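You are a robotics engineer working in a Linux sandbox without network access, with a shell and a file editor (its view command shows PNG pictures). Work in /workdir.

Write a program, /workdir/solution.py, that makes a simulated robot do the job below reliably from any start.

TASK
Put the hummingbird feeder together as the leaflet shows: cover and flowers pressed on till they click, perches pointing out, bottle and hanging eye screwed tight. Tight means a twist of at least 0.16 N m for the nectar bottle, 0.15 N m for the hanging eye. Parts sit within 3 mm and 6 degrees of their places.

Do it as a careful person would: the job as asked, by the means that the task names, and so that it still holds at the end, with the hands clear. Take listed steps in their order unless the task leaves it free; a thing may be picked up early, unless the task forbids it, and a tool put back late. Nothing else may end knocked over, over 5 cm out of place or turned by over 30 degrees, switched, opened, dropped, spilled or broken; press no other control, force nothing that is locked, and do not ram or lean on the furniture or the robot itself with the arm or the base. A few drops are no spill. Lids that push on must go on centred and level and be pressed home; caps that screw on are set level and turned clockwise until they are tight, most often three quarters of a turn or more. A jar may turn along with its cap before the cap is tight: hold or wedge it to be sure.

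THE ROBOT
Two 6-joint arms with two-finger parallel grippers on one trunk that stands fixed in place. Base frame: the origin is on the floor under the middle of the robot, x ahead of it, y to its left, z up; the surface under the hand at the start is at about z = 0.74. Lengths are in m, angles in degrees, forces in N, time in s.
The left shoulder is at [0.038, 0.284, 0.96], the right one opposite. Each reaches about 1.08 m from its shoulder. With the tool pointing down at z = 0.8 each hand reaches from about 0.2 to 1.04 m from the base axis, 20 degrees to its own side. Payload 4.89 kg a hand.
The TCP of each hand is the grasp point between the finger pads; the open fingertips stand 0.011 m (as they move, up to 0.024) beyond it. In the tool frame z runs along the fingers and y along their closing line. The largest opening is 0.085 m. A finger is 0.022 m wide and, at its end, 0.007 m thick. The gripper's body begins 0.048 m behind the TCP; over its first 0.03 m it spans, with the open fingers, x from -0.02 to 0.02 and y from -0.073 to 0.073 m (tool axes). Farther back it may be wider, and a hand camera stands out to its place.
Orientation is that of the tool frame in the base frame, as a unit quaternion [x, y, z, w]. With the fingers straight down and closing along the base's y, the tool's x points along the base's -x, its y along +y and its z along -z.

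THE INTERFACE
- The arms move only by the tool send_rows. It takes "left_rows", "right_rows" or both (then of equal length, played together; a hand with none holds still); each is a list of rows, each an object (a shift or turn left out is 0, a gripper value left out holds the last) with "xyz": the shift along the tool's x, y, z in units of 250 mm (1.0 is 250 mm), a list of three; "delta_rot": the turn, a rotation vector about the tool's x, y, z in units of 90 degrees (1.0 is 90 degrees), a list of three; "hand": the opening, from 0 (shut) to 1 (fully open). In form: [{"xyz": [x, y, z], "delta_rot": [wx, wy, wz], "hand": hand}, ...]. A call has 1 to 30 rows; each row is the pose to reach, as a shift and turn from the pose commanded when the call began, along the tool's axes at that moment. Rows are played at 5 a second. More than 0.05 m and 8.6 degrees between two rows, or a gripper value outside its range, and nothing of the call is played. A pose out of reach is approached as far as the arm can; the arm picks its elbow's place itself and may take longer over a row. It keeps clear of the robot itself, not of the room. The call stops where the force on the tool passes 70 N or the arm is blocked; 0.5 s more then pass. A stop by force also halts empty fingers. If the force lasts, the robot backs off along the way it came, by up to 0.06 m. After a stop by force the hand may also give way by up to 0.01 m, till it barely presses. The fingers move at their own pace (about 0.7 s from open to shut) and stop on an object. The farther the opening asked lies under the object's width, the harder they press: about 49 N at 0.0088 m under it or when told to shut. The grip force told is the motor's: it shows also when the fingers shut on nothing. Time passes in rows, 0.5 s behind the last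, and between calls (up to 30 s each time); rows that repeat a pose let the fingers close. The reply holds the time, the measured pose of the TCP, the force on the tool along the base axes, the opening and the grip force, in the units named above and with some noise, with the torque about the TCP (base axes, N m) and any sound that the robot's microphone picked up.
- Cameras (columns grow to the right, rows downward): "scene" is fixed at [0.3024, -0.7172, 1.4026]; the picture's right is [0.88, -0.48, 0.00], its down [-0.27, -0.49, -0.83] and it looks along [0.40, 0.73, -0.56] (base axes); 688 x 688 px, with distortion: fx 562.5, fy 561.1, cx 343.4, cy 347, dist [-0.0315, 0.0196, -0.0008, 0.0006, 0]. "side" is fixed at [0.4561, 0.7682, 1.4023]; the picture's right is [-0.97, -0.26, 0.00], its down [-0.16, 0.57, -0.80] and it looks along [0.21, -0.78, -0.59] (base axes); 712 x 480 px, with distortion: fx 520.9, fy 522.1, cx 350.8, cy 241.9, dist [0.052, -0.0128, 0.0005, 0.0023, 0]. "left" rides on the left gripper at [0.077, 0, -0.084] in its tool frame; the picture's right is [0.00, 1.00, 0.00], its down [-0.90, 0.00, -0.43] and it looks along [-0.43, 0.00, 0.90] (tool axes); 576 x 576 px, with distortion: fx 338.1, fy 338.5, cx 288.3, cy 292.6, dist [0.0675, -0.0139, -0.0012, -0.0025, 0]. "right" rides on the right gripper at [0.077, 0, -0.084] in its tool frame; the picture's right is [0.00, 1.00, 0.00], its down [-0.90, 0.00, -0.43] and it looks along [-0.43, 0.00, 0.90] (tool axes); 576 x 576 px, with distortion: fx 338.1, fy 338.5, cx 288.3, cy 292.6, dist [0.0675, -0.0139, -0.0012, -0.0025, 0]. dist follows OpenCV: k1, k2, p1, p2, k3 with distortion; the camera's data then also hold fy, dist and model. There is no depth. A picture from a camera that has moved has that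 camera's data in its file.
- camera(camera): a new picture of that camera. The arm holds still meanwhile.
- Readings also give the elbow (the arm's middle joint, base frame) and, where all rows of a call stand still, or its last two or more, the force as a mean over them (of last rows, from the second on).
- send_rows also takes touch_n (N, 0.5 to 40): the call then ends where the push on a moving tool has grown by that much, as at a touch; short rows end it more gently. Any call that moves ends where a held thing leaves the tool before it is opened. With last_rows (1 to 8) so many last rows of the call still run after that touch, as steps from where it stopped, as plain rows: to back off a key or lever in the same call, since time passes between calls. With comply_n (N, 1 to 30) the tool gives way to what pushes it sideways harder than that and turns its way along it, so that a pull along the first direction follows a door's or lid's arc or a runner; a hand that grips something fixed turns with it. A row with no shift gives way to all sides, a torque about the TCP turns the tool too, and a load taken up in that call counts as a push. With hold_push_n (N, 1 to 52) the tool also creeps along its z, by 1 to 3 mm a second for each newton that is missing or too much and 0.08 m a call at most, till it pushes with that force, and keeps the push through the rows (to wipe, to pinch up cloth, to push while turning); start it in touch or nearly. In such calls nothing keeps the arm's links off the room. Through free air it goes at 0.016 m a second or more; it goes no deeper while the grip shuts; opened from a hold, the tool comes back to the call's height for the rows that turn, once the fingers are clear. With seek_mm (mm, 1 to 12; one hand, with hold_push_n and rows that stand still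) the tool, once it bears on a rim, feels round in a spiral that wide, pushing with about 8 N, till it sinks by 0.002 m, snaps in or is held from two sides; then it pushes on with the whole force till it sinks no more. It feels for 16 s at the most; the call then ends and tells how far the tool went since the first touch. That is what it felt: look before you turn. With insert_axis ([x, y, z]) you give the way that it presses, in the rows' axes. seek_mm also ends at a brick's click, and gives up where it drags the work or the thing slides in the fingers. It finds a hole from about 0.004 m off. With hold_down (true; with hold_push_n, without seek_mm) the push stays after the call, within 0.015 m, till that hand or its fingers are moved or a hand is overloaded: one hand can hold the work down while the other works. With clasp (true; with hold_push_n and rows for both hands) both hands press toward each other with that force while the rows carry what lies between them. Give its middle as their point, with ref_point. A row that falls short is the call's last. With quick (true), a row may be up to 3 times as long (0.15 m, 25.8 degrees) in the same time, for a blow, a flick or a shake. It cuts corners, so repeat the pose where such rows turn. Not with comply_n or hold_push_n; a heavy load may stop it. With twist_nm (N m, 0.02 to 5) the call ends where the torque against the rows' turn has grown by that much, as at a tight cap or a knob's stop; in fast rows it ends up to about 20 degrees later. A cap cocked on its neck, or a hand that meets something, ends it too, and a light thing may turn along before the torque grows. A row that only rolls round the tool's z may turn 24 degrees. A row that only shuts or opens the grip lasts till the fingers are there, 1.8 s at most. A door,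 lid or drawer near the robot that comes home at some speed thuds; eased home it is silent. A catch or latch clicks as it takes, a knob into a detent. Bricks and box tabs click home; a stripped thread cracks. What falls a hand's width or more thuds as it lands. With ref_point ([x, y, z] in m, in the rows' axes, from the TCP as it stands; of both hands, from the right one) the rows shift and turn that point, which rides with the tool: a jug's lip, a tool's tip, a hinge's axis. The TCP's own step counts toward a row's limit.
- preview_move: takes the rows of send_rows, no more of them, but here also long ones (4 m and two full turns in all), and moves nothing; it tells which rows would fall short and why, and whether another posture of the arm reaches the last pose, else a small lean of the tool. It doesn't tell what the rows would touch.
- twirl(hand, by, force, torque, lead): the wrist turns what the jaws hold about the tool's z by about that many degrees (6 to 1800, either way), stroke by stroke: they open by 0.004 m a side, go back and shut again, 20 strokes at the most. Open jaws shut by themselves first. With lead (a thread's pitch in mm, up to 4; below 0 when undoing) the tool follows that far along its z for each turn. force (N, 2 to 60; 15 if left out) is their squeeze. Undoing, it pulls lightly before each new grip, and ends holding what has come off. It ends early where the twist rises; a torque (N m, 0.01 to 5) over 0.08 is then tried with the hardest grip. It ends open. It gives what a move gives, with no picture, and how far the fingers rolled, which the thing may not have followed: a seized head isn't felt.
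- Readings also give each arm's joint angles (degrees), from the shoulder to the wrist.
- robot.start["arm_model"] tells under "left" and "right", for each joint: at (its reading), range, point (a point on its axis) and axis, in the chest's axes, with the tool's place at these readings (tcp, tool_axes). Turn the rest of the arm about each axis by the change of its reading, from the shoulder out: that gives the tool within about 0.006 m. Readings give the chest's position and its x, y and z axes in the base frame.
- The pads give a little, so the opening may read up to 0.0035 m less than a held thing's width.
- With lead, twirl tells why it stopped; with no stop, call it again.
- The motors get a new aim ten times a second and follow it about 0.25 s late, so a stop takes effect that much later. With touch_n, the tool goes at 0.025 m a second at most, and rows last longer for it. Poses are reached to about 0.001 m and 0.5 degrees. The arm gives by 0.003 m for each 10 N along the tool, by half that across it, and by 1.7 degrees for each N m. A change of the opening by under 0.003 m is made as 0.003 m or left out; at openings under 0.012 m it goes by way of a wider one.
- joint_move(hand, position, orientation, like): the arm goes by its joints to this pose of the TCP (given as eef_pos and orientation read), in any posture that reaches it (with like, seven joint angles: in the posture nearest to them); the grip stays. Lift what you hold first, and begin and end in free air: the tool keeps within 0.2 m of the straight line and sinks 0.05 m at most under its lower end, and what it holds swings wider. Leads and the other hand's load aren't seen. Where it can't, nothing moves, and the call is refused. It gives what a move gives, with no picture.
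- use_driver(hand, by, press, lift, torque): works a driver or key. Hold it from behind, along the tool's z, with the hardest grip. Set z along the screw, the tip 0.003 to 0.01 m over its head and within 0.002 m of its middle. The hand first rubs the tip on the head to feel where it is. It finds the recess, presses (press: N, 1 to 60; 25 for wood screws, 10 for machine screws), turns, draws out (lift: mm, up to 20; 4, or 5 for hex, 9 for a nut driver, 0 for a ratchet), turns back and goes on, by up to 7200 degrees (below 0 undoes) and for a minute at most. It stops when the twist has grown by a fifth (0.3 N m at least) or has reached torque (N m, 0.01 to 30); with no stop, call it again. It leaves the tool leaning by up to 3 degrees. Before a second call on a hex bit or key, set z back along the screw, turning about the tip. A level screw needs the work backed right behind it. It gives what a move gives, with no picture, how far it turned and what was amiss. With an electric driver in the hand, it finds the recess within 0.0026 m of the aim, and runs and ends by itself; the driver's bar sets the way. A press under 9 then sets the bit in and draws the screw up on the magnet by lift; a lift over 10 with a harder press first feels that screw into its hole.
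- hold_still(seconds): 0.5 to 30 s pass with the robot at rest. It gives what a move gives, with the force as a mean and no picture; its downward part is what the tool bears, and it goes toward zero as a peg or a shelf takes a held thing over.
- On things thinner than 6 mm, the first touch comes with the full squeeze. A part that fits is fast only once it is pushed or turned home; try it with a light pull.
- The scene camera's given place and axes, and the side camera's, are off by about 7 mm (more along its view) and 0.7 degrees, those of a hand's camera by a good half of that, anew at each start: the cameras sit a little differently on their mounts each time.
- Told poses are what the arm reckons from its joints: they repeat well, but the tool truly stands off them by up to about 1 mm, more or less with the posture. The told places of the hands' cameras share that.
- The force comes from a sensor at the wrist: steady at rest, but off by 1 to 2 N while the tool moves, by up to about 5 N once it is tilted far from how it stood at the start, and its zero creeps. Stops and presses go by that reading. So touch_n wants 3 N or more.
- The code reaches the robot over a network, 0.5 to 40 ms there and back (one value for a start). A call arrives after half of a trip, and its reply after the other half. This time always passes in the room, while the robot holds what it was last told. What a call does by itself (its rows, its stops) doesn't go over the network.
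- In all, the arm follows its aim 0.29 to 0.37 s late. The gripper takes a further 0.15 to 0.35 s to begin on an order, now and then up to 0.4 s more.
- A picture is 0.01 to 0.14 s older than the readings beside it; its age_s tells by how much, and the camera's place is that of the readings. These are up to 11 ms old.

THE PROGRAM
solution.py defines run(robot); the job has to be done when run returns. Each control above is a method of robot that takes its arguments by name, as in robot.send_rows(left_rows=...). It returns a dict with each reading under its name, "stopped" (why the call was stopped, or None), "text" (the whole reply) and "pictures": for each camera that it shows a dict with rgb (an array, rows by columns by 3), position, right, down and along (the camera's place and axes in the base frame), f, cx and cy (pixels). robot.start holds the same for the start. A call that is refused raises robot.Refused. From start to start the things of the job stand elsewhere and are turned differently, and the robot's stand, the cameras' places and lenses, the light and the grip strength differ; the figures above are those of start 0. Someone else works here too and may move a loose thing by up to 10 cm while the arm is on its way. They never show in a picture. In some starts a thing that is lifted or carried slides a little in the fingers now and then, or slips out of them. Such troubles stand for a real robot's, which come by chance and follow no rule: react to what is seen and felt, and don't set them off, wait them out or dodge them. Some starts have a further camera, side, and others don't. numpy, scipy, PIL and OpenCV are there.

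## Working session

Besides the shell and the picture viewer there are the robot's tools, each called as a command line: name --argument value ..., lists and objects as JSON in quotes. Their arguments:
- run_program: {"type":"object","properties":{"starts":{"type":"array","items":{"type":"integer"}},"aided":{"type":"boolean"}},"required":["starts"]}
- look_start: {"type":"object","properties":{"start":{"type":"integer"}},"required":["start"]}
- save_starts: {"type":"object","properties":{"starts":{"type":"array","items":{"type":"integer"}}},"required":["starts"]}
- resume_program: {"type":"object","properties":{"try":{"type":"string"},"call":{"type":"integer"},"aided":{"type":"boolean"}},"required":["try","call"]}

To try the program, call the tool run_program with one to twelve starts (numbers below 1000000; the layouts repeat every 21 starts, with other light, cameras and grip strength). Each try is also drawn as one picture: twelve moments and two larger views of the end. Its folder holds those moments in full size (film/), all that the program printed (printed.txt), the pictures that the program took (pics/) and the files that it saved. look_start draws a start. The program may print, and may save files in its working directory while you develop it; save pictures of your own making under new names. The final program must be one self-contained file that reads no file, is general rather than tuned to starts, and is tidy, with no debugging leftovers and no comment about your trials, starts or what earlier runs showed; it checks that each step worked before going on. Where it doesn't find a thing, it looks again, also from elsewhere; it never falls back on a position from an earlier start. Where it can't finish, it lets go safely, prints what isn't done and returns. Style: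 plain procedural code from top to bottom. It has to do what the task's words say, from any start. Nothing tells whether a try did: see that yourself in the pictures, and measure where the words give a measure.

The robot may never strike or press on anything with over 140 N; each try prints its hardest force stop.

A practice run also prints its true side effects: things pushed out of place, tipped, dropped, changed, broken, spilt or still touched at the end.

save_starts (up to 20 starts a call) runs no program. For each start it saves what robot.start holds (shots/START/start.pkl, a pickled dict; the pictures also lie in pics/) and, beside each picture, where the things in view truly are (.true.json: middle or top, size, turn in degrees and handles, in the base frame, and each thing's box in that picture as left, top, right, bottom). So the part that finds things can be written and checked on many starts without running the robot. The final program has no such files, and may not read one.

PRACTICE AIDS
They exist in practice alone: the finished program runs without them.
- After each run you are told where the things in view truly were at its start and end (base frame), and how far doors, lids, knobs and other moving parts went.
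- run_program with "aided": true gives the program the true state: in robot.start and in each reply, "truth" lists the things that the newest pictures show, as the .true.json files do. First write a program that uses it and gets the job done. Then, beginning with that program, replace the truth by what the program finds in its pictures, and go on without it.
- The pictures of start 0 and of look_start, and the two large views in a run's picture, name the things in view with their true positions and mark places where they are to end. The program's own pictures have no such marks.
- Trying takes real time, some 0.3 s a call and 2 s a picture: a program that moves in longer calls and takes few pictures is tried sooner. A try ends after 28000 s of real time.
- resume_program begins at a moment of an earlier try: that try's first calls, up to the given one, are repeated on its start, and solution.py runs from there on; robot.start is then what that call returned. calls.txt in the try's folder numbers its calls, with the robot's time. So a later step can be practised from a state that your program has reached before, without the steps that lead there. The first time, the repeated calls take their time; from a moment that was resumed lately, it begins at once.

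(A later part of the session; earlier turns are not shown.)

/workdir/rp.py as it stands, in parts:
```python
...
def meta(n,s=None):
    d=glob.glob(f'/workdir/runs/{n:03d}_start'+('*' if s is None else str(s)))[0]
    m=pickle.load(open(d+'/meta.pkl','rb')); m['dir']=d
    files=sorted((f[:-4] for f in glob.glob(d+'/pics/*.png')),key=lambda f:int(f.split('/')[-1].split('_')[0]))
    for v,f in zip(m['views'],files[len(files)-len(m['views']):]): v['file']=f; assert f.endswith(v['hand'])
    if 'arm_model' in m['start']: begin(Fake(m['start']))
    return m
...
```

```bash
cd /workdir; cat src/e_do.py; cat dbg.py; cat lg.sh
```

```text
# ---------------------------------------------------------------- picking and placing

def take(hand, thing, width):
    """Shuts the fingers on a thing, gently on the thin moat, and tells whether they hold it."""
    opening = set_fingers(hand, width - 5 if thing["kind"] == "moat" else 0)
    if not max(width - 4, 0.8) < opening < width + 3.5:
        return False
    thing["grip"], thing["width"] = inv(tool_of(hand)) @ thing["pose"], opening
    held[hand], world["slipped"] = thing, False
    return True


def release(hand, play=8):
    set_fingers(hand, held[hand]["width"] + play)
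    del held.pop(hand)["grip"]


def still_held(hand):
    """Whether the hand holds its part. One that has slipped out is looked for."""
    if hand in held and (world["slipped"] or opening_of(hand) < max(held[hand]["width"] - 3.5, 0.8)):
        thing = held.pop(hand)
        move(hand, shift(z=shortfall(hand, tool_of(hand))) @ tool_of(hand))
        look_again(thing)
    return hand in held


def measure_grip(hand, views, slack=0.05, slide=4.0):
    """Measures how a part sits in the fingers. It may be off by slack, and have slid down and swung between the pads."""
    thing, tool = held[hand], tool_of(hand)
    sideways = np.cross(tool[:3, 1], UP) / norm(np.cross(tool[:3, 1], UP))
    axes = np.c_[sideways, tool[:3, 1], np.cross(sideways, tool[:3, 1])]
    pivot = placed(tool, (fingertip(thing["width"]) - 6) * UP)
    spread = (slack, 0.3 + slack, slide, 0.1 + slack, 1.5, 1 + slack)
    pose = fit(apart_from_others(views, thing), thing["kind"], thing["pose"], spread, axes, pivot)
    thing["pose"], thing["grip"] = pose, inv(tool) @ pose


def close_in(plan, goals):
    """Brings the open hand over the thing of a plan and looks again. Gives the plan for how it lies now, or None."""
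    for _ in range(4):
        hand, thing, pinch, opening = plan
        aimed = thing["pose"] @ pinch["pose"]
        if not travel(hand, backed(aimed, 68), opening):
            return None
        views = [look(hand)]
        if not follow(thing, views):
            return None
        take_stock(views)
        plan = plan_pick([thing], [hand], goals, aimed)
        if plan is None:
            return None
        tool = thing["pose"] @ plan[2]["pose"]
        if norm(tool[:3, 3] - aimed[:3, 3]) < 20 and norm(turn_of(inv(aimed) @ tool)) < 25:
            return plan
    return None


def grasp(hand, thing, pinch, opening):
    """Lowers the open fingers round a thing, takes it and lifts it. If that fails, looks for it again and tells so."""
    tool = thing["pose"] @ pinch["pose"]
    send(hand, between(tool_of(hand), backed(tool, 62)) + [backed(tool, 45), backed(tool, 32), backed(tool, 32)], opening)
    move(hand, tool, step=4.0, touch_n=8)
    if norm(tool_of(hand)[:3, 3] - tool[:3, 3]) > 3 or not take(hand, thing, pinch["width"]):
        set_fingers(hand, opening)
        move(hand, backed(tool, 68))
        look_again(thing)
        return False
    thing["lay"] = -thing["pose"][2, :3]
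    move(hand, shift(z=25) @ tool, step=10.0)
    return True


def pick(kind, goals, count=1):
    """Picks up a loose part so that it can be put at one of the goals. Gives the hand that holds it, or None.

    A part that lies too far off or too awkwardly for that is carried to a free spot instead.
    """
    for thing in find(kind, count):
        if kind in ("flower", "perch") and thing["pose"][2, 2] < 0.999 and not thing["studied"]:
            look_again(thing)
    choice = find(kind)
    plan = plan_pick(choice, HANDS, goals)
    if plan is None:
        goals, world["in vain"] = [], []
        plan = plan_pick(choice, HANDS, goals)
    if plan is None:
        for thing in choice:
            look_again(thing)
        return None
    aimed = plan[1]["pose"] @ plan[2]["pose"]
    plan = close_in(plan, goals)
    if plan is None or not grasp(*plan):
        world["in vain"].append(aimed)
        return None
    hand, _, pinch, _ = plan
    if not goals:
        put_down(hand)
    if not still_held(hand):
        return None
    return hand_over(hand) if pinch["low"] else hand


def hand_over(giver):
    """Passes a part to the other hand, which takes it by its top. Gives that hand, or None."""
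    taker, thing = OTHER[giver], held[giver]
    for _ in range(3):
        meeting = plan_meeting(giver, thing, inv(thing["grip"]), thing["width"])
        if meeting is None:
            break
        pinch, pose = meeting
        opening = pinch["width"] + 18
        travel(giver, pose @ inv(thing["grip"]))
        if not still_held(giver):
            return None
        travel(taker, thing["pose"] @ pinch["pose"] @ shift(z=-100), opening, alone=False)
        move(taker, thing["pose"] @ pinch["pose"] @ shift(z=-60))
        measure_grip(giver, [look(taker), look(giver)], 2)
        tool = thing["pose"] @ pinch["pose"]
        move(taker, tool @ shift(z=-45))
        arrived = move(taker, tool, step=5.0, touch_n=8)
        if arrived and opening_of(giver) > thing["width"] - 3.5:
            del held[giver]
            grip, width = thing["grip"], thing["width"]
            if take(taker, thing, pinch["width"]):
                set_fingers(giver, width + 12)
                move(giver, tool_of(giver) @ shift(z=-80), step=20.0)
                if not still_held(taker):
                    return None
                measure_grip(taker, [look(taker)], 1)
                return taker
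            held[giver], thing["grip"] = thing, grip
            set_fingers(taker, opening)
        move(taker, tool @ shift(z=-80))
        if not still_held(giver):
            return None
    put_down(giver)
    return None


def lower(hand, goal, step, past=4.0):
    """Lowers the held part till it touches or is so far past the goal. Gives its height over the goal."""
    thing = held[hand]
    way = goal[:3, 3] - thing["pose"][:3, 3]
    end = shift(*way) @ tool_of(hand)
    send(hand, [shift(z=z) @ end for z in np.arange(-way[2] - 2, -past, -step)], touch_n=4)
    return thing["pose"][2, 3] - goal[2, 3]


def leave(hand):
    """Lets go and lifts the open hand off."""
    release(hand)
    move(hand, shift(z=45) @ tool_of(hand), step=15.0)


def put_down(hand, goals=None):
    """Sets the held part down at one of the goals, or on a free spot, as it lay before or upright."""
    thing = held[hand]
    if goals is None:
        spot = free_spot(thing, 110)
        goals = [lying(thing["kind"], down, yaw, spot, TABLE) for down in (thing["lay"], -UP) for yaw in ALL_ROUND]
    k = plan_place(hand, thing, thing["grip"], thing["width"], goals)[1]
    goal = goals[k or 0]
    if not travel(hand, shift(z=15) @ goal @ inv(thing["grip"])):
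        goal = shift(z=TABLE - placed(thing["pose"], SKIN[thing["kind"]])[:, 2].min()) @ thing["pose"]
    if still_held(hand):
        lower(hand, goal, 2.0)
        leave(hand)
        thing["pose"], thing["studied"] = goal, False


def foundation():
    """The basin, with its cover once that is on."""
    return find("base" if "base" in world["kinds"] else "basin")[-1]


def open_seats(kind):
    """The seats that are still empty, with every turn that the part may have in them."""
    seats = [seat for seat in SEATS[kind]
             if all(norm(seat[:3, 3] - thing["seat"][:3, 3]) > 5 for thing in mounted(kind))]
    yaws = {"perch": [0], "cover": [0, 90, 180, 270]}.get(kind, ALL_ROUND)
    return [seat @ turn(z=yaw) for seat in seats for yaw in yaws]


def insert(hand):
    """Lowers the held part into its seat, aiming a little beside it in turn if it meets the rim. Gives the seat, or None.

    The camera sees the eye only edge-on and can't tell how far it hangs out of the fingers. That is
    felt first, on the top of the stud and well beside the hole.
    """
    thing = held[hand]
    kind = thing["kind"]
    rim, free = ENTRY[kind]
    seats, slide = open_seats(kind), 4.0
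    pace = 2.0 if kind in ("cover", "bottle") else 1.2
    beside = [(0, 3.7)] if kind == "eye" else []
    nudges = beside + [(0, 0), (0, 0), (1, 0), (-1, 0), (0, 1), (0, -1), (2, 0), (-2, 0), (1, 1), (-1, -1), (1, -1), (-1, 1)]
    for _ in range(len(nudges)):
        base = foundation()
        k = plan_place(hand, thing, thing["grip"], thing["width"], [base["pose"] @ seat for seat in seats])[1]
        if k is None:
            return None
        seat, tool = seats[k], base["pose"] @ seats[k] @ inv(thing["grip"])
        spot = (0, -0.25) if kind in ("flower", "perch") else (0, -0.45)
        views = look_at(hand, base["pose"][:3, 3] + 30 * UP, 170 + 0.9 * seat[2, 3], 0, spot, [shift(*-tool[:3, 3]) @ tool])
        if not still_held(hand) or not views:
            return None
        measure_grip(hand, views, slide=slide)
        if not follow(base, views):
            world["in vain"].append(tool)
            if not still_held(hand) or not loose(base["kind"]):
                return None
            continue
        nudge = nudges.pop(0)
        goal = shift(*pace * (nudge[0] * np.cross(tool[:3, 1], UP) + nudge[1] * tool[:3, 1])) @ base["pose"] @ seat
        if travel(hand, shift(z=rim + 9) @ goal @ inv(thing["grip"])):
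            # The thin moat isn't pushed onto its seat: it slides down the last bit by itself.
            height = lower(hand, goal, 1.2, -1.5 if kind == "moat" else 4.0)
            if nudge in beside or beside and height > rim + 1:
                thing["grip"] = inv(tool_of(hand)) @ shift(z=np.clip(rim - height, -9, 6)) @ thing["pose"]
                slide = 0.05
            elif height < rim - 0.55 * (rim - free):
                return seat if still_held(hand) else None
        move(hand, shift(z=20) @ tool_of(hand), step=10.0)
        if not still_held(hand):
            return None
    return None


# ---------------------------------------------------------------- pressing and screwing

def press_home(nearest, kind, pose):
    """Presses a part till it clicks, with the fingertips of the nearest hand that reaches. Tells whether it is home."""
    opening, height = (46, 12) if kind == "cover" else (0, 22.3)
    tools = [pose @ shift(z=height + fingertip(opening)) @ turn(z=yaw) @ DOWN for yaw in ALL_ROUND]
    tools.sort(key=lambda tool: norm(turn_of(inv(tool_of(nearest)) @ tool)))
    hand, tool = next(((hand, tool) for hand, tool in product((nearest, OTHER[nearest]), tools)
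                       if all(arm_angles(hand, shift(z=z) @ tool) is not None for z in (0, 40))), (None, None))
    if hand is None or not travel(hand, shift(z=22) @ tool, opening):
        return False
    rest = load_on(hand)
    send(hand, [shift(z=z) @ tool for z in np.arange(20, -4, -2.0)], touch_n=5)
    depth = 0.0
    while not world["clicked"] and (load_on(hand) - rest)[0] < 50 and depth < 34 and tool_of(hand)[2, 3] > tool[2, 3] - 3:
        depth += 4
        if not send(hand, [shift(z=-4) @ tool_of(hand)] * 2):
            break
    home = abs(tool_of(hand)[2, 3] - tool[2, 3]) < 3 and (world["clicked"] or (load_on(hand) - rest)[0] > 48)
    move(hand, shift(z=depth / 2 + 40) @ tool_of(hand), step=15.0)
    return home


def bear_down(hand, force, rest):
    """Sets the downward push; the arm is the spring."""
    for _ in range(4):
        missing = force - (load_on(hand) - rest)[0]
        if abs(missing) > 3:
            send(hand, [shift(z=-missing / 2.3) @ tool_of(hand)] * 2)


def screw_by(hand, angle, pitch, **options):
    """Turns the held part clockwise about its axis and follows its thread."""
    tool, axis = tool_of(hand), held[hand]["pose"][:3, 3]
    turns = list(np.linspace(0, angle, int(np.ceil(abs(angle) / 8)) + 1)[1:]) + [angle]
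    return send(hand, [shift(z=-pitch * a / 360) @ about(axis, turn(z=-a)) @ tool for a in turns], **options)


def tighten(hand, rest):
    """Turns on in small steps, under a growing push, till the twist is enough. Gives the twist that was reached."""
    twist = 0.0
    for force in range(30, 48):
        if twist < TIGHT:
            bear_down(hand, force, rest)
            screw_by(hand, 2.5, 0)
            twist = max(twist, (load_on(hand) - rest)[1])
    return twist


def regrip(hand):
    """Lets go of the part that is being screwed on, rolls the wrist back and takes it again from straight above.

    Tells whether it was still there. If not, it is looked for.
    """
    thing = held[hand]
    kind = thing["kind"]
    (width, height), (_, stroke, clear, _) = PINCHES[kind][0][:2], THREADS[kind]
    release(hand, clear - thing["width"])
    foot = np.r_[thing["pose"][:2, 3], TABLE + SEATS[kind][0][2, 3] + ENTRY[kind][1]]
    thing["pose"] = shift(*foot) @ turn_onto(thing["pose"][:3, 2], UP) @ shift(*-thing["pose"][:3, 3]) @ thing["pose"]
    tool = tool_of(hand)
    level = shift(*foot + (height + fingertip(width)) * UP) @ turn_onto(tool[:3, 2], -UP) @ shift(*-tool[:3, 3]) @ tool
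    send(hand, between(tool, level) + [level @ turn(z=-a) for a in np.r_[np.linspace(0, stroke, 11), stroke]])
    if take(hand, thing, width):
        return True
    set_fingers(hand, clear)
    move(hand, shift(z=70) @ tool_of(hand))
    look_again(thing)
    return False


def screw_tight(hand):
    """Screws the held part on, stroke by stroke. The push keeps the feeder from turning along. Tells whether it is tight.

    A part that binds at once sits askew: it is turned back out.
    """
    pitch, _, _, most = THREADS[held[hand]["kind"]]
    turned = 0.0
    while turned < most:
        rest, roll = load_on(hand), roll_of(hand)
        bear_down(hand, 20, rest)
        ran_free = screw_by(hand, np.clip(125 - roll, 8, 230), pitch, twist_nm=0.08)
        binds = not ran_free or (load_on(hand) - rest)[1] > 0.1
        twist = tighten(hand, rest) if binds else 0.0
        stroke = roll_of(hand) - roll
        turned += stroke
        bear_down(hand, 0, rest)
        if twist > 0.2:
            if turned < 120:
                screw_by(hand, -turned - 10, pitch)
            return turned >= 120
        if stroke < 4 or roll_of(hand) > 60 and not regrip(hand):
            break
    return False


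# ---------------------------------------------------------------- the steps

def seat_likeness(views, thing):
    return likeness(views, thing["kind"], fit(views, thing["kind"], thing["pose"], (1, 1, 0.5, 3, 3, 20)))


def inspect(hand):
    """Looks at the feeder from as many sides as it takes to see all that was pushed on. What is gone is looked for."""
    views, doubtful = [], mounted("flower") + mounted("perch") + mounted("moat")
    distance, spot = (280, (0, 0)) if mounted("bottle") else (220, (0, -0.23))
    for yaw in (0, 140, -140, 70, -70):
        base = foundation()
        views += look_at(hand, base["pose"][:3, 3] + 30 * UP, distance, yaw, spot)
        if not follow(base, views):
            views = []
        doubtful = [thing for thing in doubtful if seat_likeness(views[-1:], thing)[0] < 0.5]
        if not doubtful:
            return
    for thing in doubtful:
        if seat_likeness(views, thing)[1] > 0.8:
            forget(thing)
    look_round(foundation()["pose"][:3, 3])


def site_basin():
    """Stands the basin where both arms reach it and the perches will have room."""
    for _ in range(6):
        basin = foundation()
        spot = free_spot(basin, 150)
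        if norm(spot - basin["pose"][:2, 3]) < 25:
            return
        goals = [shift(*spot, TABLE) @ turn(z=yaw) for yaw in ALL_ROUND]
        hand = pick("basin", goals)
        if hand:
            put_down(hand, goals)
            views = look_at(hand, np.r_[spot, TABLE], 260)
            take_stock(views)
    raise RuntimeError("the basin can't be stood where there is room")


def turn_basin_frame():
    """The basin is round: its frame is turned so that the perches will point where there is most room."""
    basin = foundation()
    others = cKDTree(np.vstack(obstacles(basin))[:, :2])
    bars = np.vstack([placed(seat, SKIN["perch"]) for seat in SEATS["perch"]])
    basin["pose"] = max((shift(*basin["pose"][:3, 3]) @ turn(z=yaw) for yaw in range(0, 90, 10)),
                        key=lambda pose: others.query(placed(pose, bars)[:, :2])[0].min())


def join_cover(hand, cover):
    """From now on the basin and its cover are one thing, the base, provided that a picture shows them so."""
    base, kinds = foundation(), world["kinds"]
    base["kind"], base["pose"] = "base", cover["pose"] @ inv(SEATS["cover"][0])
    world["kinds"] = kinds - {"basin", "cover"} | {"base"}
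    if not follow(base, look_at(hand, base["pose"][:3, 3], 220)) and not loose("base"):
        world["kinds"] = kinds


def mount(kind):
    """One go at fetching a part and fixing it in its seat."""
    if kind == "cover":
        site_basin()
        turn_basin_frame()
    goals = [foundation()["pose"] @ seat for seat in open_seats(kind)]
    hand = pick(kind, goals, missing().count(kind))
    if hand is None:
        return
    thing, world["clicked"] = held[hand], False
    seat = insert(hand)
    if seat is None or kind in THREADS and not screw_tight(hand):
        if hand in held:
            put_down(hand)
            look_again(thing)
        return
    leave(hand)
    world["in vain"] = []
    thing["seat"] = seat @ SAG if kind == "perch" else seat
    thing["pose"] = foundation()["pose"] @ thing["seat"]
    if kind in ("cover", "flower") and not any(press_home(hand, kind, thing["pose"]) for _ in range(2)):
        look_again(thing)
    elif kind == "cover":
        forget(thing)
        join_cover(hand, thing)
    else:
        inspect(hand)


def begin(robot):
    things.clear()
    held.clear()
    chest = shift(*1000 * np.array(robot.start["chest position"]))
    chest[:3, :3] = np.array(robot.start["chest axes"]).T
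    world.update({"robot": robot, "reply": robot.start, "chest": chest, "arms": {}, "clicked": False, "slipped": False,
                  "in vain": [], "kinds": set(SHAPES) - {"base"}, "mount error": {hand: np.eye(4) for hand in HANDS}})
    world["mount"] = inv(tool_of("left")) @ camera_pose(robot.start["pictures"]["left"])
    for hand in HANDS:
        model = robot.start["arm_model"][hand]
        arm = {name: np.delete(np.array(model[name], float), 2, axis=0) for name in ("at", "range", "point", "axis")}
        arm["point"] *= 1000
        arm["axis"] /= norm(arm["axis"], axis=1, keepdims=True)
        arm["tool"] = shift(*1000 * np.array(model["tcp"]))
        arm["tool"][:3, :3] = np.array(model["tool_axes"]).T
        world["arms"][hand] = arm


def run(robot):
    begin(robot)
    try:
        views = survey()
        for hand in reversed(HANDS):
            take_stock([view for view in views if view["hand"] == hand], ["red"])
            calibrate(hand)
            things.clear()
        take_stock(views)
        for kind in SEATS:
            find(kind, len(SEATS[kind]))
        site_basin()
        for hand in HANDS:
            calibrate(hand)
        for _ in range(40):
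            if missing():
                mount(missing()[0])
    except (RuntimeError, robot.Refused) as trouble:
        print(f"Stopped: {trouble}.")
        for hand in list(held):
            put_down(hand)
    print(f"Not mounted: {', '.join(missing())}." if missing() else "The feeder is put together.")
    for hand in HANDS:
        park(hand)


# ================================================================ debugging harness
import pickle, time, copy, traceback
DBG = {"n": 0, "depth": 0, "views": [], "calls": [], "states": {}, "truth": {}, "t0": time.process_time()}
np.set_printoptions(precision=1, suppress=True, linewidth=200)
NAMES = {'nectar basin': 'basin', 'feeder cover': 'cover', 'feeding flower': 'flower', 'perch': 'perch', 'nectar bottle': 'bottle',
         'ant moat': 'moat', 'hanging eye': 'eye', 'flower holder': 'flower holder', 'bottle holder': 'bottle holder'}


def say(*a):
    print(f"[{DBG['n']}|{world['reply']['clock']:.0f}s]" + " " * DBG["depth"], *a, file=DBG.setdefault("log", None) or DBG.__setitem__("log", open("trace.txt", "w")) or DBG["log"], flush=True)


def brief(x):
    if isinstance(x, dict) and "kind" in x:
        return f"<{x['kind']} {middle_of(x['kind'], x['pose'])} z{np.round(x['pose'][:3, 2], 2).tolist()}>"
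    if isinstance(x, dict) and "width" in x:
        return f"pinch(w{x['width']:.0f} low{int(x['low'])} l{x['lean']:.0f})"
    if isinstance(x, np.ndarray):
        return str(x[:3, 3]) if x.shape == (4, 4) else str(x)
    if isinstance(x, (list, tuple)):
        return "(" + " ".join(brief(y) for y in x) + ")" if len(x) <= 4 and not (x and isinstance(x[0], dict) and "rgb" in x[0]) and not (x and isinstance(x[0], np.ndarray)) else f"#{len(x)}"
    if isinstance(x, float):
        return f"{x:.2f}"
    return str(x)


def versus(thing):
    kind = thing["kind"]
    truth = [t for t in DBG["truth"] if NAMES.get(t["name"]) == ("basin" if kind == "base" else kind)]
    if not truth:
        return ""
    mine = placed(thing["pose"], 14 * UP) if kind == "base" else middle_of(kind, thing["pose"])
    t = min(truth, key=lambda t: norm(np.array(t["centre"]) * 1000 - mine))
    return f" err{mine - np.array(t['centre']) * 1000} tilt{t['tilt']} yaw{t['yaw']}"


class Spy:
    def __init__(self, robot):
        self.robot, self.start, self.Refused = robot, robot.start, robot.Refused

    def __getattr__(self, name):
        def call(**kw):
            if DBG["n"] > 900:
                raise KeyError("too many calls")
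            reply = getattr(self.robot, name)(**kw)
            DBG["n"] += 1
            if reply.get("truth"):
                DBG["truth"] = reply["truth"]
            if name == "camera":
                hand = kw["camera"]
                DBG["views"].append({"n": DBG["n"], "hand": hand, "tool": tool_of(hand) if hand in HANDS else None, "opening": opening_of(hand) if hand in HANDS else None,
                                     "truth": reply.get("truth"), "things": copy.deepcopy(things), "error": copy.deepcopy(world["mount error"]),
                                     "kinds": set(world["kinds"]), "stack": [f.name for f in traceback.extract_stack()[-14:-2] if f.name not in ("inner", "<listcomp>")]})
            else:
                DBG["calls"].append({"n": DBG["n"], "kw": kw, "reply": {k: v for k, v in reply.items() if k not in ("pictures", "truth")}})
                notes = [l for l in reply["text"].splitlines() if not l.startswith(("left_", "right_", "clock", "chest"))]
                if (reply["stopped"] and "touch_n" not in kw and "twist_nm" not in kw) or any("heard" in l for l in notes):
                    say("   !!", reply["stopped"], [l for l in notes if "heard" in l])
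            return reply
        return call


def trace(name, before=False, after=None):
    plain = globals()[name]

    def inner(*a, **k):
        if before:
            say(name, *map(brief, a))
            DBG["depth"] += 1
        try:
            out = plain(*a, **k)
        finally:
            DBG["depth"] -= before
        say(("/" + name) if before else name + " " + " ".join(map(brief, a)), "->", brief(out), after(*a) if after else "")
        return out
    globals()[name] = inner


def snapshot():
    DBG["states"][DBG["n"]] = copy.deepcopy(({k: v for k, v in world.items() if k not in ("robot", "reply")}, things, held))


def listing(*a):
    return "".join(f"\n        {brief(t)} {t.get('score', 0):.2f}{versus(t)}" for t in things)


for name in ("pick", "hand_over", "put_down", "insert", "press_home", "screw_tight", "inspect", "site_basin", "survey", "look_round"):
    trace(name, True)
trace("calibrate", True, lambda h: f"{world['mount error'][h][:3, 3]} {np.round(turn_of(world['mount error'][h]), 2).tolist()}")
plain_plan = plan_pick


def plan_pick(choice, hands, goals, near=None):
    t = time.process_time()
    plan = plain_plan(choice, hands, goals, near)
    if near is None or plan is None:
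        say("plan_pick", len(choice), len(goals), brief(plan), f"{time.process_time() - t:.1f}s")
    return plan


trace("follow", False, lambda t, v: f"like{np.round(likeness(v, t['kind'], t['pose']), 2).tolist()}" + versus(t))
trace("take", False, lambda h, t, w: f"opening {opening_of(h):.1f}")
trace("add", False, lambda t: f"{t['score']:.2f}" + versus(t))
trace("forget")
trace("lower", False, lambda h, *a: f"load{np.round(load_on(h), 2).tolist()}")
trace("screw_by", False, lambda h, *a: f"load{np.round(load_on(h), 3).tolist()} z{tool_of(h)[2, 3]:.1f} roll{roll_of(h):.0f}")
plain_measure = measure_grip


def measure_grip(hand, views, *a, **k):
    old = held[hand]["grip"]
    plain_measure(hand, views, *a, **k)
    t = held[hand]
    say("measure_grip", t["kind"], "moved", middle_of(t["kind"], t["grip"]) - middle_of(t["kind"], old), turn_of(t["grip"] @ inv(old)),
        np.round(likeness(views, t["kind"], t["pose"]), 2).tolist(), versus(t))


plain_mount, plain_run, plain_begin = mount, run, begin


def mount(kind):
    snapshot()
    say("=== MOUNT", kind, f"cpu {time.process_time() - DBG['t0']:.0f}", listing() if kind == "cover" else "")
    plain_mount(kind)


def run(robot):
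    try:
        plain_run(Spy(robot))
        say("end", f"cpu {time.process_time() - DBG['t0']:.0f}")
    finally:
        pickle.dump({k: DBG[k] for k in ("views", "calls", "states")} | {"start": {k: v for k, v in robot.start.items()}}, open("meta.pkl", "wb"))


plain_sits = seat_likeness


def seat_likeness(views, thing):
    like = plain_sits(views, thing)
    if like[1] > 0.1 and like[0] < 0.65:
        say("sits", brief(thing), np.round(like, 2).tolist())
    return like
#!/bin/bash
# lg.sh run start [from-call] [to-call]: the trace, shortened
f=/workdir/runs/$(printf %03d $1)_start$2/trace.txt; [ -f $f ] || f=$(dirname $f)/printed.txt
awk -v a=${3:-0} -v b=${4:-99999} '{ if (match($0,/^\[[0-9]+/)) n=substr($0,2,RLENGTH-1)+0; if (n>=a && n<=b) print }' $f | grep -v -e '^        <' -e '/pick -> [lr]' -e '/survey' -e '/look_round' -e '/put_down' -e '\] *pick ' -e '\] *insert ' -e '\] *press_home ' -e '\] *inspect' -e '/inspect' -e '\] *calibrate' | sed -E 's/ z\[-?0\.0[0-9]?, -?0\.0[0-9]?, 1\.0\]//g; s/ #1 / /; s/ tilt0//; s/ yaw-?[0-9.]+//; s/ +/ /g; s/\[ /[/g; s/ \]/]/g; s/np\.float64//g' | cut -c1-170
```

```bash
cd /workdir; ./lg.sh 40 39 140 235
```

```text
[141|265s] follow <flower [932.5 -282.1 751.1]> -> True like[0.91, 1.0] err[-0.5 0.9 0.1]
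[144|271s] take right <flower [932.5 -282.1 751.1]> 12.80 -> True opening 13.2
[147|276s] measure_grip flower moved [0.1 0.8 0.6] [-0. 0.1 -0.3] [0.93, 0.66] err[-0. 0.7 -0.2] tilt8
[147|276s] follow <base [780.1 119.8 763.5]> -> True like[0.96, 0.96] err[0.1 -0.2 -0.]
[149|282s] lower right [737.8 104.3 764.] 1.20 4.00 -> 0.90 load[1.3, 0.01]
[149|282s] /insert -> [-45. 0. 24.] 
[155|290s] !! None ['heard: snap']
[156|293s] /press_home -> True 
[158|295s] follow <base [781.3 120.6 763.5]> -> True like[0.97, 0.91] err[0.3 0.6 -0.]
[158|295s] === MOUNT flower cpu 14 
[158|295s] plan_pick 2 48 (right <flower [818. -103.7 754.5]> pinch(w13 low0 l15) 28.80) 18.4s
[160|316s] follow <flower [818.1 -103.6 754.5]> -> True like[0.82, 1.0] err[0.1 1.4 3.5] tilt180
[163|337s] take right <flower [818.1 -103.6 754.5]> 12.80 -> False opening 7.6
[165|340s] forget <flower [818.1 -103.6 754.5]> -> None 
[165|340s] look_round [818.1 -103.6 750.]
[171|350s] forget <perch [643.9 139.1 754.]> -> None 
[171|350s] add <flower [817.3 -105.6 754.7]> -> True 0.76 err[-0.7 0.4 3.7] tilt180
[171|350s] /pick -> None 
[171|350s] === MOUNT flower cpu 49 
[171|350s] plan_pick 2 48 (right <flower [817.3 -105.6 754.7]> pinch(w13 low0 l15) 28.80) 11.2s
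[173|365s] follow <flower [817.4 -105.5 754.7]> -> True like[0.84, 1.0] err[-0.6 0.5 3.7] tilt180
[176|382s] take right <flower [817.4 -105.5 754.7]> 12.80 -> False opening 8.0
[178|384s] forget <flower [817.4 -105.5 754.7]> -> None 
[178|384s] look_round [817.4 -105.5 750.]
[184|396s] forget <flower [987.9 -248.2 751.1]> -> None 
[184|396s] forget <perch [644. 139.3 754.]> -> None 
[184|396s] add <flower [817.6 -105.8 754.7]> -> True 0.78 err[-0.4 1.2 3.7] tilt180
[184|396s] /pick -> None 
[184|396s] === MOUNT flower cpu 72 
[184|396s] plan_pick 2 48 (right <flower [817.6 -105.8 754.7]> pinch(w13 low0 l15) 28.80) 8.7s
[186|408s] follow <flower [817.5 -105.8 754.7]> -> True like[0.83, 1.0] err[-0.5 1.2 3.7] tilt180
[189|421s] take right <flower [817.5 -105.8 754.7]> 12.80 -> False opening 0.0
[191|424s] forget <flower [817.5 -105.8 754.7]> -> None 
[191|424s] look_round [817.5 -105.8 750.]
[198|442s] forget <perch [643.9 139.1 754.]> -> None 
[198|442s] add <flower [799.2 -102.7 750.6] z[0.84, -0.21, -0.5]> -> True 0.76 err[-0.8 0.3 0.6] tilt120
[198|442s] /pick -> None 
[198|442s] === MOUNT flower cpu 90 
[198|442s] plan_pick 2 48 (right <flower [988.2 -248. 751.1]> pinch(w13 low0 l15) 28.80) 0.6s
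[200|446s] follow <flower [988. -248.2 751.1]> -> True like[0.89, 1.0] err[-1. 0.8 0.1]
[203|452s] take right <flower [988. -248.2 751.1]> 12.80 -> True opening 12.8
[206|457s] measure_grip flower moved [-0.1 -0.1 0.1] [0.3 -0.6 1.] [0.93, 0.76] err[-1.3 0.5 -0.3] tilt1
[206|457s] follow <base [781.3 120.6 763.5]> -> True like[0.95, 0.9] err[0.3 0.6 -0.]
[208|462s] lower right [823.7 135.9 764.] 1.20 4.00 -> 1.39 load[1.1, 0.02]
[208|462s] /insert -> [45. 0. 24.] 
[214|480s] !! None ['heard: snap']
[215|483s] /press_home -> True 
[218|494s] follow <base [781.9 121.1 763.5]> -> True like[0.96, 0.88] err[-0.1 0.1 -0.]
[218|494s] === MOUNT flower cpu 91 
[218|494s] plan_pick 1 24 None 1.7s
[218|494s] plan_pick 1 0 (right <flower [799.2 -102.7 750.6] z[0.84, -0.21, -0.5]> pinch(w24 low0 l30) 40.26) 0.3s
[220|498s] follow <flower [799.3 -102.6 750.6] z[0.84, -0.2, -0.5]> -> True like[0.84, 1.0] err[-0.7 0.4 0.6] tilt120
[223|504s] take right <flower [799.3 -102.6 750.6] z[0.84, -0.2, -0.5]> 24.30 -> True opening 24.8
[224|505s] put_down right
[226|511s] lower right [551.6 -75.5 756.3] 2.00 -> -0.82 load[0.0, 0.0]
[228|514s] /pick -> None 
[228|514s] === MOUNT flower cpu 94 
[228|514s] forget <flower [560. -70. 751.4] z[0.74, 0.46, -0.5]> -> None 
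[228|514s] look_round [560. -70. 750.]
[234|526s] add <flower [559. -69.1 750.6] z[0.75, 0.43, -0.5]> -> True 0.83 err[-1. -0.1 0.6] tilt120
[234|526s] plan_pick 1 24 (right <flower [559. -69.1 750.6] z[0.75, 0.43, -0.5]> pinch(w7 low1 l60) 23.40) 0.1s
```

```bash
cd /workdir; ./lg.sh 40 45 355 424; cat rp.py; cat cl.py
```

```text
[355|690s] measure_grip eye moved [-0. -0.1 0.] [0. -0.3 -0.] [0.96, 0.62] err[-0.7 -0.3 0.6] tilt3
[355|690s] follow <base [564.7 -70.5 763.5]> -> True like[0.98, 0.3] err[-0.3 -0.5 0.]
[357|695s] lower left [564.7 -70.5 888.] 1.20 4.00 -> 4.68 load[1.1, 0.01]
[357|695s] /insert -> [0. 0. 148.] 
[357|695s] screw_tight left
[359|700s] screw_by left 118.40 1.00 -> True load[16.5, 0.02] z938.6 roll125
[363|708s] take left <eye [564.5 -70.7 914.6]> 8 -> True opening 6.9
[365|718s] screw_by left 179.70 1.00 -> True load[17.0, 0.02] z937.8 roll125
[369|726s] take left <eye [564.8 -70.9 914.6]> 8 -> True opening 6.9
[372|728s] !! None ['heard: pop']
[372|734s] screw_by left 180.00 1.00 -> True load[20.8, 0.01] z936.8 roll125
[376|742s] take left <eye [564.8 -70.7 914.6]> 8 -> True opening 6.9
[378|750s] screw_by left 180.30 1.00 -> True load[17.7, 0.01] z937.8 roll125
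[382|758s] take left <eye [564.9 -70.9 914.6]> 8 -> True opening 6.9
[385|769s] screw_by left 179.70 1.00 -> True load[20.8, 0.01] z937.0 roll125
[389|777s] take left <eye [564.7 -71.1 914.6]> 8 -> True opening 6.9
[391|785s] screw_by left 180.00 1.00 -> True load[17.6, 0.01] z938.0 roll125
[395|793s] take left <eye [565.2 -70.9 914.6]> 8 -> True opening 6.9
[397|799s] screw_by left 180.10 1.00 -> True load[18.7, 0.0] z937.8 roll125
[401|807s] take left <eye [565.2 -71.1 914.6]> 8 -> True opening 6.9
[403|815s] screw_by left 180.10 1.00 -> True load[18.2, 0.01] z937.8 roll125
[407|822s] take left <eye [564.7 -71.2 914.6]> 8 -> True opening 6.9
[409|826s] screw_by left 179.80 1.00 -> False load[2.2, -0.05] z938.3 roll4
[412|830s] screw_by left 2.50 0 -> True load[29.1, 0.15] z938.2 roll5
[413|831s] screw_by left 2.50 0 -> True load[28.9, 0.18] z938.2 roll7
[414|832s] screw_by left 2.50 0 -> True load[29.3, 0.21] z938.2 roll10
[416|834s] screw_by left 2.50 0 -> True load[33.4, 0.25] z938.2 roll12
[417|835s] /screw_tight -> True 
[421|840s] follow <base [564.8 -71.2 763.5]> -> True like[0.96, 0.47] err[-0.2 -0.2 0.]
[421|840s] follow <base [564.8 -71.2 763.5]> -> True like[0.96, 0.47] err[-0.2 -0.2 0.]
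[423|846s] follow <base [565.1 -71.4 763.5]> #2 -> True like[0.93, 0.84] err[0.1 -0.4 0.]
[423|846s] sits <flower [607. -89. 775.1]> [0.59, 1.0]
[424|851s] end cpu 27
# replay helpers
import glob,json,pickle,copy,numpy as np
from PIL import Image
from tr import *
def meta(n,s=None):
    d=glob.glob(f'/workdir/runs/{n:03d}_start'+('*' if s is None else str(s)))[0]
    m=pickle.load(open(d+'/meta.pkl','rb')); m['dir']=d
    files=sorted((f[:-4] for f in glob.glob(d+'/pics/*.png')),key=lambda f:int(f.split('/')[-1].split('_')[0]))
    for v,f in zip(m['views'],files[len(files)-len(m['views']):]): v['file']=f; assert f.endswith(v['hand'])
    if 'arm_model' in m['start']: begin(Fake(m['start']))
    return m
def picture(m,v):
    f=v['file']
    p=json.load(open(f+'.json')); p['rgb']=np.array(Image.open(f+'.png').convert('RGB'))
    return p
def view(m,v,state=False):
    if isinstance(v,int): v=[x for x in m['views'] if x['n']==v][0]
    if state:
        things[:]=copy.deepcopy(v['things']); world['mount error']=copy.deepcopy(v['error']); world['kinds']=set(v['kinds'])
    out=read_picture(v['hand'],picture(m,v),v['tool'],v['opening']); out['n']=v['n']; out['truth']=v['truth']
    return out
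def draw(v,ths=None,crop=None,zoom=1):
    im=np.clip(v['rgb'],0,255).astype(np.uint8)
    x0,y0,x1,y1=crop or (0,0,im.shape[1],im.shape[0])
    im=cv2.resize(im[y0:y1,x0:x1],None,fx=zoom,fy=zoom,interpolation=cv2.INTER_CUBIC)
    for t in (things if ths is None else ths):
        if placed(inv(camera_of(v)),t['pose'][:3,3])[2]<40: continue
        for c,pieces in SHAPES[t['kind']].items():
            m=paint([(p-(x0,y0)+.5)*zoom-.5 for p in outlines(v,pieces,t['pose'])],im.shape[:2]).astype(np.uint8)
            cv2.drawContours(im,cv2.findContours(m,cv2.RETR_EXTERNAL,cv2.CHAIN_APPROX_NONE)[0],-1,(0,0,255),1)
    cv2.putText(im,str(v.get('n','')),(4,16),0,.5,(255,0,255),1)
    return im
def sheet(ims,name,cols=4,size=None):
    if size: ims=[cv2.resize(i,(size,size),interpolation=cv2.INTER_AREA) for i in ims]
    h=max(i.shape[0] for i in ims);w=max(i.shape[1] for i in ims)
    out=np.zeros((h*((len(ims)+cols-1)//cols),w*min(cols,len(ims)),3),np.uint8)
    for k,i in enumerate(ims): out[k//cols*h:k//cols*h+i.shape[0],k%cols*w:k%cols*w+i.shape[1]]=i
    Image.fromarray(out).save('/workdir/v/'+name+'.png')
def residual_image(v,kind,pose,size=520,gate=4):
    col=COLOUR[kind]
    px=project(v,placed(pose,np.vstack(SHAPES[kind][col])))
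    lo,hi=px.min(0)-10,px.max(0)+10; c=(lo+hi)/2; r=(hi-lo).max()/2; z=size/(2*r)
    M=np.array([[z,0,size/2-z*c[0]],[0,z,size/2-z*c[1]]])
    im=cv2.warpAffine(np.clip(v['rgb']*1.2,0,255).astype(np.uint8),M,(size,size),flags=cv2.INTER_CUBIC)
    for colour in SHAPES[kind].keys()&v['edges'].keys():
        g,a,p=outline_gaps(v,colour,SHAPES[kind][colour],pose,gate)
        q=project(v,p)@M[:,:2].T+M[:,2]
        for gi,ai,qi in zip(g,a,q):
            cv2.line(im,tuple(qi.round().astype(int)),tuple((qi+ai*gi*15).round().astype(int)),(0,0,255) if gi>0 else (0,255,255),1)
    cv2.putText(im,str(v.get('n','')),(4,16),0,.5,(255,0,255),1)
    return im
def mask_image(v):
    mk=np.full(v['rgb'].shape,200,np.uint8)
    for c,rgb in (('red',(255,0,0)),('pink',(255,130,255)),('wood',(160,90,0)),('yellow',(255,255,0)),('green',(0,255,0))): mk[v['masks'][c]]=rgb
    mk[v['hidden']]//=2
    return mk
def show(n,calls,masks=False,size=440,cols=4,s=None):
    m=meta(n,s); ims=[]
    for c in calls:
        c=min((v['n'] for v in m['views']),key=lambda k:abs(k-c))
        v=view(m,c,True); ims.append(draw(v))
        if masks: ims.append(mask_image(v))
    sheet(ims,'a',cols,size)
import sys
from rp import *
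np.set_printoptions(precision=2,suppress=True,linewidth=200)
m=meta(int(sys.argv[1]),int(sys.argv[2])); a,b=int(sys.argv[3]),int(sys.argv[4])
for c in m['calls']:
    if a<=c['n']<=b:
        r=c['reply']; h='left' if 'left_rows' in c['kw'] else 'right'
        rows=c['kw'][h+'_rows']; o={k:v for k,v in c['kw'].items() if not k.endswith('rows')}
        print(c['n'],r['clock'],h[0],len(rows),'hand',None if 'hand' not in rows[-1] else round(rows[-1]['hand']*85,1),o or '',np.array(r[h+'_eef_pos'])*1000,'F',r[h+'_contact_force'],'M',r[h+'_moment'],'w',round(r[h+'_gripper_width']*1000,1),r[h+'_finger_force'],'roll',r[h+'_joint angles'][6],(r['stopped'] or '')[:50])
```

```bash
cd /workdir; grep -l "pop" runs/*/trace.txt; grep -h "heard" runs/0[23]*/trace.txt runs/04*/trace.txt | sed -E 's/.*heard/heard/' | sort | uniq -c; for s in 39 41 42 43 44 45 48 50 51 52 54; do echo $s $(grep screw_by runs/040_start$s/trace.txt | grep " 1.00 " | wc -l) $(grep screw_by runs/040_start$s/trace.txt | grep " 3.20 " | wc -l); done; python cl.py 40 45 366 378; cat runs/040_start45/printed.txt | tail -40; ls runs/040_start45
```

```text
runs/027_start6/trace.txt
runs/030_start31/trace.txt
runs/040_start45/trace.txt
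      2 heard: pop']
      1 heard: pop, thud, thud, thud, thud']
    215 heard: snap']
      4 heard: thud']
      1 heard: thud, thud, thud, thud']
39 9 4
41 9 4
42 9 4
43 9 4
44 9 4
45 9 4
48 9 4
50 9 4
51 9 4
52 9 4
54 9 4
366 719.0 l 2 hand None  [564.4 -70.6 938. ] F [0.8, 1.1, 2.6] M [-0.14, -0.15, 0.01] w 6.9 41.6 roll -124.7 
367 720.7 l 2 hand 42.0  [564.2 -70.8 936.8] F [-0.5, 0.6, 0.0] M [-0.1, -0.07, -0.01] w 42.2 0.1 roll -125.2 
368 724.0 l 13 hand None  [564.1 -70.6 937.7] F [-0.4, 0.7, 0.3] M [-0.1, -0.09, -0.01] w 42.2 0.1 roll 55.0 
369 725.7 l 2 hand 0.0  [564.1 -70.6 937.7] F [-0.3, 0.8, 0.4] M [-0.13, -0.05, 0.0] w 6.9 42.0 roll 55.0 
370 726.8 l 2 hand None  [564.2 -70.7 937.6] F [-2.4, 2.7, 16.4] M [-0.03, 0.11, -0.01] w 6.9 42.4 roll 55.0 
371 727.9 l 2 hand None  [564.2 -70.8 937.6] F [-3.2, 3.2, 20.8] M [0.02, 0.12, -0.02] w 6.9 42.0 roll 55.0 
372 734.2 l 24 hand None {'twist_nm': 0.08} [565.5 -70.8 936.8] F [-3.7, 3.1, 20.8] M [0.02, 0.1, 0.01] w 6.9 41.6 roll -124.9 
373 735.3 l 2 hand None  [565.5 -70.8 936.9] F [-1.0, 0.8, 2.7] M [-0.09, -0.08, 0.02] w 6.9 41.5 roll -124.9 
374 737.0 l 2 hand 42.0  [565.5 -70.8 936. ] F [-0.6, 0.3, 0.1] M [-0.05, -0.11, -0.01] w 42.2 0.2 roll -124.9 
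375 740.2 l 13 hand None  [565.6 -70.8 938.3] F [-0.1, 0.5, -0.1] M [-0.1, -0.02, -0.02] w 42.2 0.1 roll 55.3 
376 742.1 l 2 hand 0.0  [565.6 -70.9 938.4] F [-0.1, 0.4, 0.0] M [-0.1, -0.03, -0.01] w 6.9 41.8 roll 55.3 
377 743.2 l 2 hand None  [565.7 -71.  938.3] F [-2.9, 2.9, 18.1] M [-0.04, 0.12, -0.02] w 6.9 41.8 roll 55.2 
378 750.0 l 24 hand None {'twist_nm': 0.08} [565.5 -71.  937.8] F [1.1, 3.1, 17.7] M [-0.15, 0.06, 0.01] w 6.9 42.2 roll -124.9 
The feeder is put together.
calls.txt
film
film.png
meta.pkl
pics
printed.txt
solution.py
trace.txt
```

```bash
cd /workdir; grep -n -B8 -A8 "pop" runs/027_start6/trace.txt | cut -c1-170; python - <<'E'
from rp import *
m=meta(40,45)
for c in m['calls']:
    if c['n'] in (372,): print(c['reply']['text'])
E
./lg.sh 40 45 320 356
```

```text
261-[314|684s]  screw_by right 216.30 3.20 -> True load[22.3, 0.06] z870.1 roll175
262-[318|688s]  screw_by right 230.00 3.20 -> True load[30.0, 0.04] z870.0 roll175
263-[322|692s]  screw_by right 230.00 3.20 -> True load[36.1, 0.01] z870.0 roll175
264-[327|697s]  screw_by right 230.00 3.20 -> True load[39.5, 0.07] z869.9 roll176
265-[331|701s]  screw_by right 230.00 3.20 -> True load[43.9, 0.03] z869.1 roll176
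266-[338|708s]  screw_by right 230.00 3.20 -> True load[43.7, -0.01] z863.7 roll175
267-[345|715s]  screw_by right 230.00 3.20 -> True load[45.5, 0.01] z854.3 roll175
268-[349|719s]  screw_by right 230.00 3.20 -> True load[55.7, -0.01] z853.8 roll176
269:[350|719s]     !! None ['heard: pop']
270-[353|723s]  screw_by right 230.00 3.20 -> True load[59.9, -0.06] z853.4 roll176
271-[357|726s]     !! stopped in row 2 (right hand): the force on the tool passed its limit at 74 N (the readings are from after the stop); the commanded pose is now the 
272-[360|731s]  screw_by right 230.00 3.20 -> True load[65.1, 0.0] z853.2 roll176
273-[362|732s]     !! stopped in row 2 (right hand): the force on the tool passed its limit at 72 N (the readings are from after the stop); the commanded pose is now the 
274-[364|734s]     !! stopped in row 2 (right hand): the force on the tool passed its limit at 73 N (the readings are from after the stop); the commanded pose is now the 
275-[366|737s]  screw_by right 230.00 3.20 -> True load[61.0, 0.0] z853.3 roll176
276-[368|738s]     !! stopped in row 2 (right hand): the force on the tool passed its limit at 77 N (the readings are from after the stop); the commanded pose is now the 
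277-[370|740s]     !! stopped in row 2 (right hand): the force on the tool passed its limit at 80 N (the readings are from after the stop); the commanded pose is now the 
clock: 734.2
left_eef_pos: [0.5655, -0.0708, 0.9368]
left_orientation: [0.982, 0.19, 0.002, 0.001]
left_contact_force: [-3.7, 3.1, 20.8]
left_moment: [0.02, 0.1, 0.01]
left_gripper_width: 0.0069
left_finger_force: 41.6
left_joint angles: [33.2, 32.1, 0.0, 79.0, 111.3, 90.1, -124.9]
left_elbow: [0.2451, 0.29, 1.3201]
right_eef_pos: [0.4295, -0.5197, 1.0286]
right_orientation: [0.002, 1.0, 0.002, 0.001]
right_contact_force: [0.4, -0.1, -0.5]
right_moment: [0.03, 0.06, 0.0]
right_gripper_width: 0.0281
right_finger_force: 0.0
right_joint angles: [-35.7, -16.6, 0.0, 120.8, 104.3, 89.8, -35.5]
right_elbow: [-0.0339, -0.344, 1.367]
left joints allow a turn about the tool's z of: [50.0, -300.0]
chest position: [-0.0004, 0.0002, 0.9599]
chest axes: [[1.0, 0.0, 0.0005], [0.0, 1.0, -0.0001], [-0.0005, 0.0001, 1.0]]
heard: pop
[322|630s] measure_grip moat moved [0. -0.1 -0.1] [0.1 0.2 -0.2] [0.88, 1.0] err[-0.3 0.2 -0.2]
[322|630s] follow <base [565. -68.2 763.5]> -> True like[0.98, 0.39] err[0. 1.8 0.]
[324|635s] lower right [564. -68.9 885.] 1.20 -1.50 -> 2.01 load[0.3, 0.02]
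[324|635s] /insert -> [0. 0. 145.] 
[328|640s] follow <base [565.2 -68.3 763.5]> -> True like[0.94, 0.48] err[0.2 1.7 0.]
[330|645s] follow <base [564.9 -68.2 763.5]> #2 -> True like[0.96, 0.92] err[-0.1 1.8 0.]
[330|645s] === MOUNT eye cpu 25 
[330|645s] plan_pick 1 24 (right <eye [840. -155. 747.2] z[0.67, 0.73, -0.14]> pinch(w16 low1 l75) 32) 0.1s
[332|650s] follow <eye [837.6 -155.7 747.2] z[0.67, 0.73, -0.14]> -> True like[0.94, 1.0] err[-0.4 1.3 0.2] tilt98
[335|656s] take right <eye [837.6 -155.7 747.2] z[0.67, 0.73, -0.14]> 16 -> True opening 15.8
[336|658s] hand_over right
[341|667s] measure_grip eye moved [-0. 0.4 -0.] [0.1 0.3 -1.6] [0.9, 1.66] err[-0.3 0.4 0.9] tilt53
[344|673s] take left <eye [760.7 16.4 972.9] z[-0.02, 0.8, 0.6]> 8 -> True opening 7.3
[347|676s] measure_grip eye moved [-0.2 0.7 2.] [-0.3 -0.4 -0.2] [0.97, 0.61] err[-0.1 -1.8 -0.3] tilt53
[347|676s] /hand_over -> left 
[350|683s] measure_grip eye moved [-0. -0. -1.1] [0. -0.5 -0.] [0.96, 0.63] err[-1.1 -0.3 0.1] tilt2
[350|683s] follow <base [564.7 -70.3 763.5]> -> True like[0.98, 0.31] err[-0.3 -0.3 0.]
[352|687s] lower left [567.6 -66.9 888.] 1.20 4.00 -> 9.28 load[0.9, -0.01]
[355|690s] measure_grip eye moved [-0. -0.1 0.] [0. -0.3 -0.] [0.96, 0.62] err[-0.7 -0.3 0.6] tilt3
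[355|690s] follow <base [564.7 -70.5 763.5]> -> True like[0.98, 0.3] err[-0.3 -0.5 0.]
```

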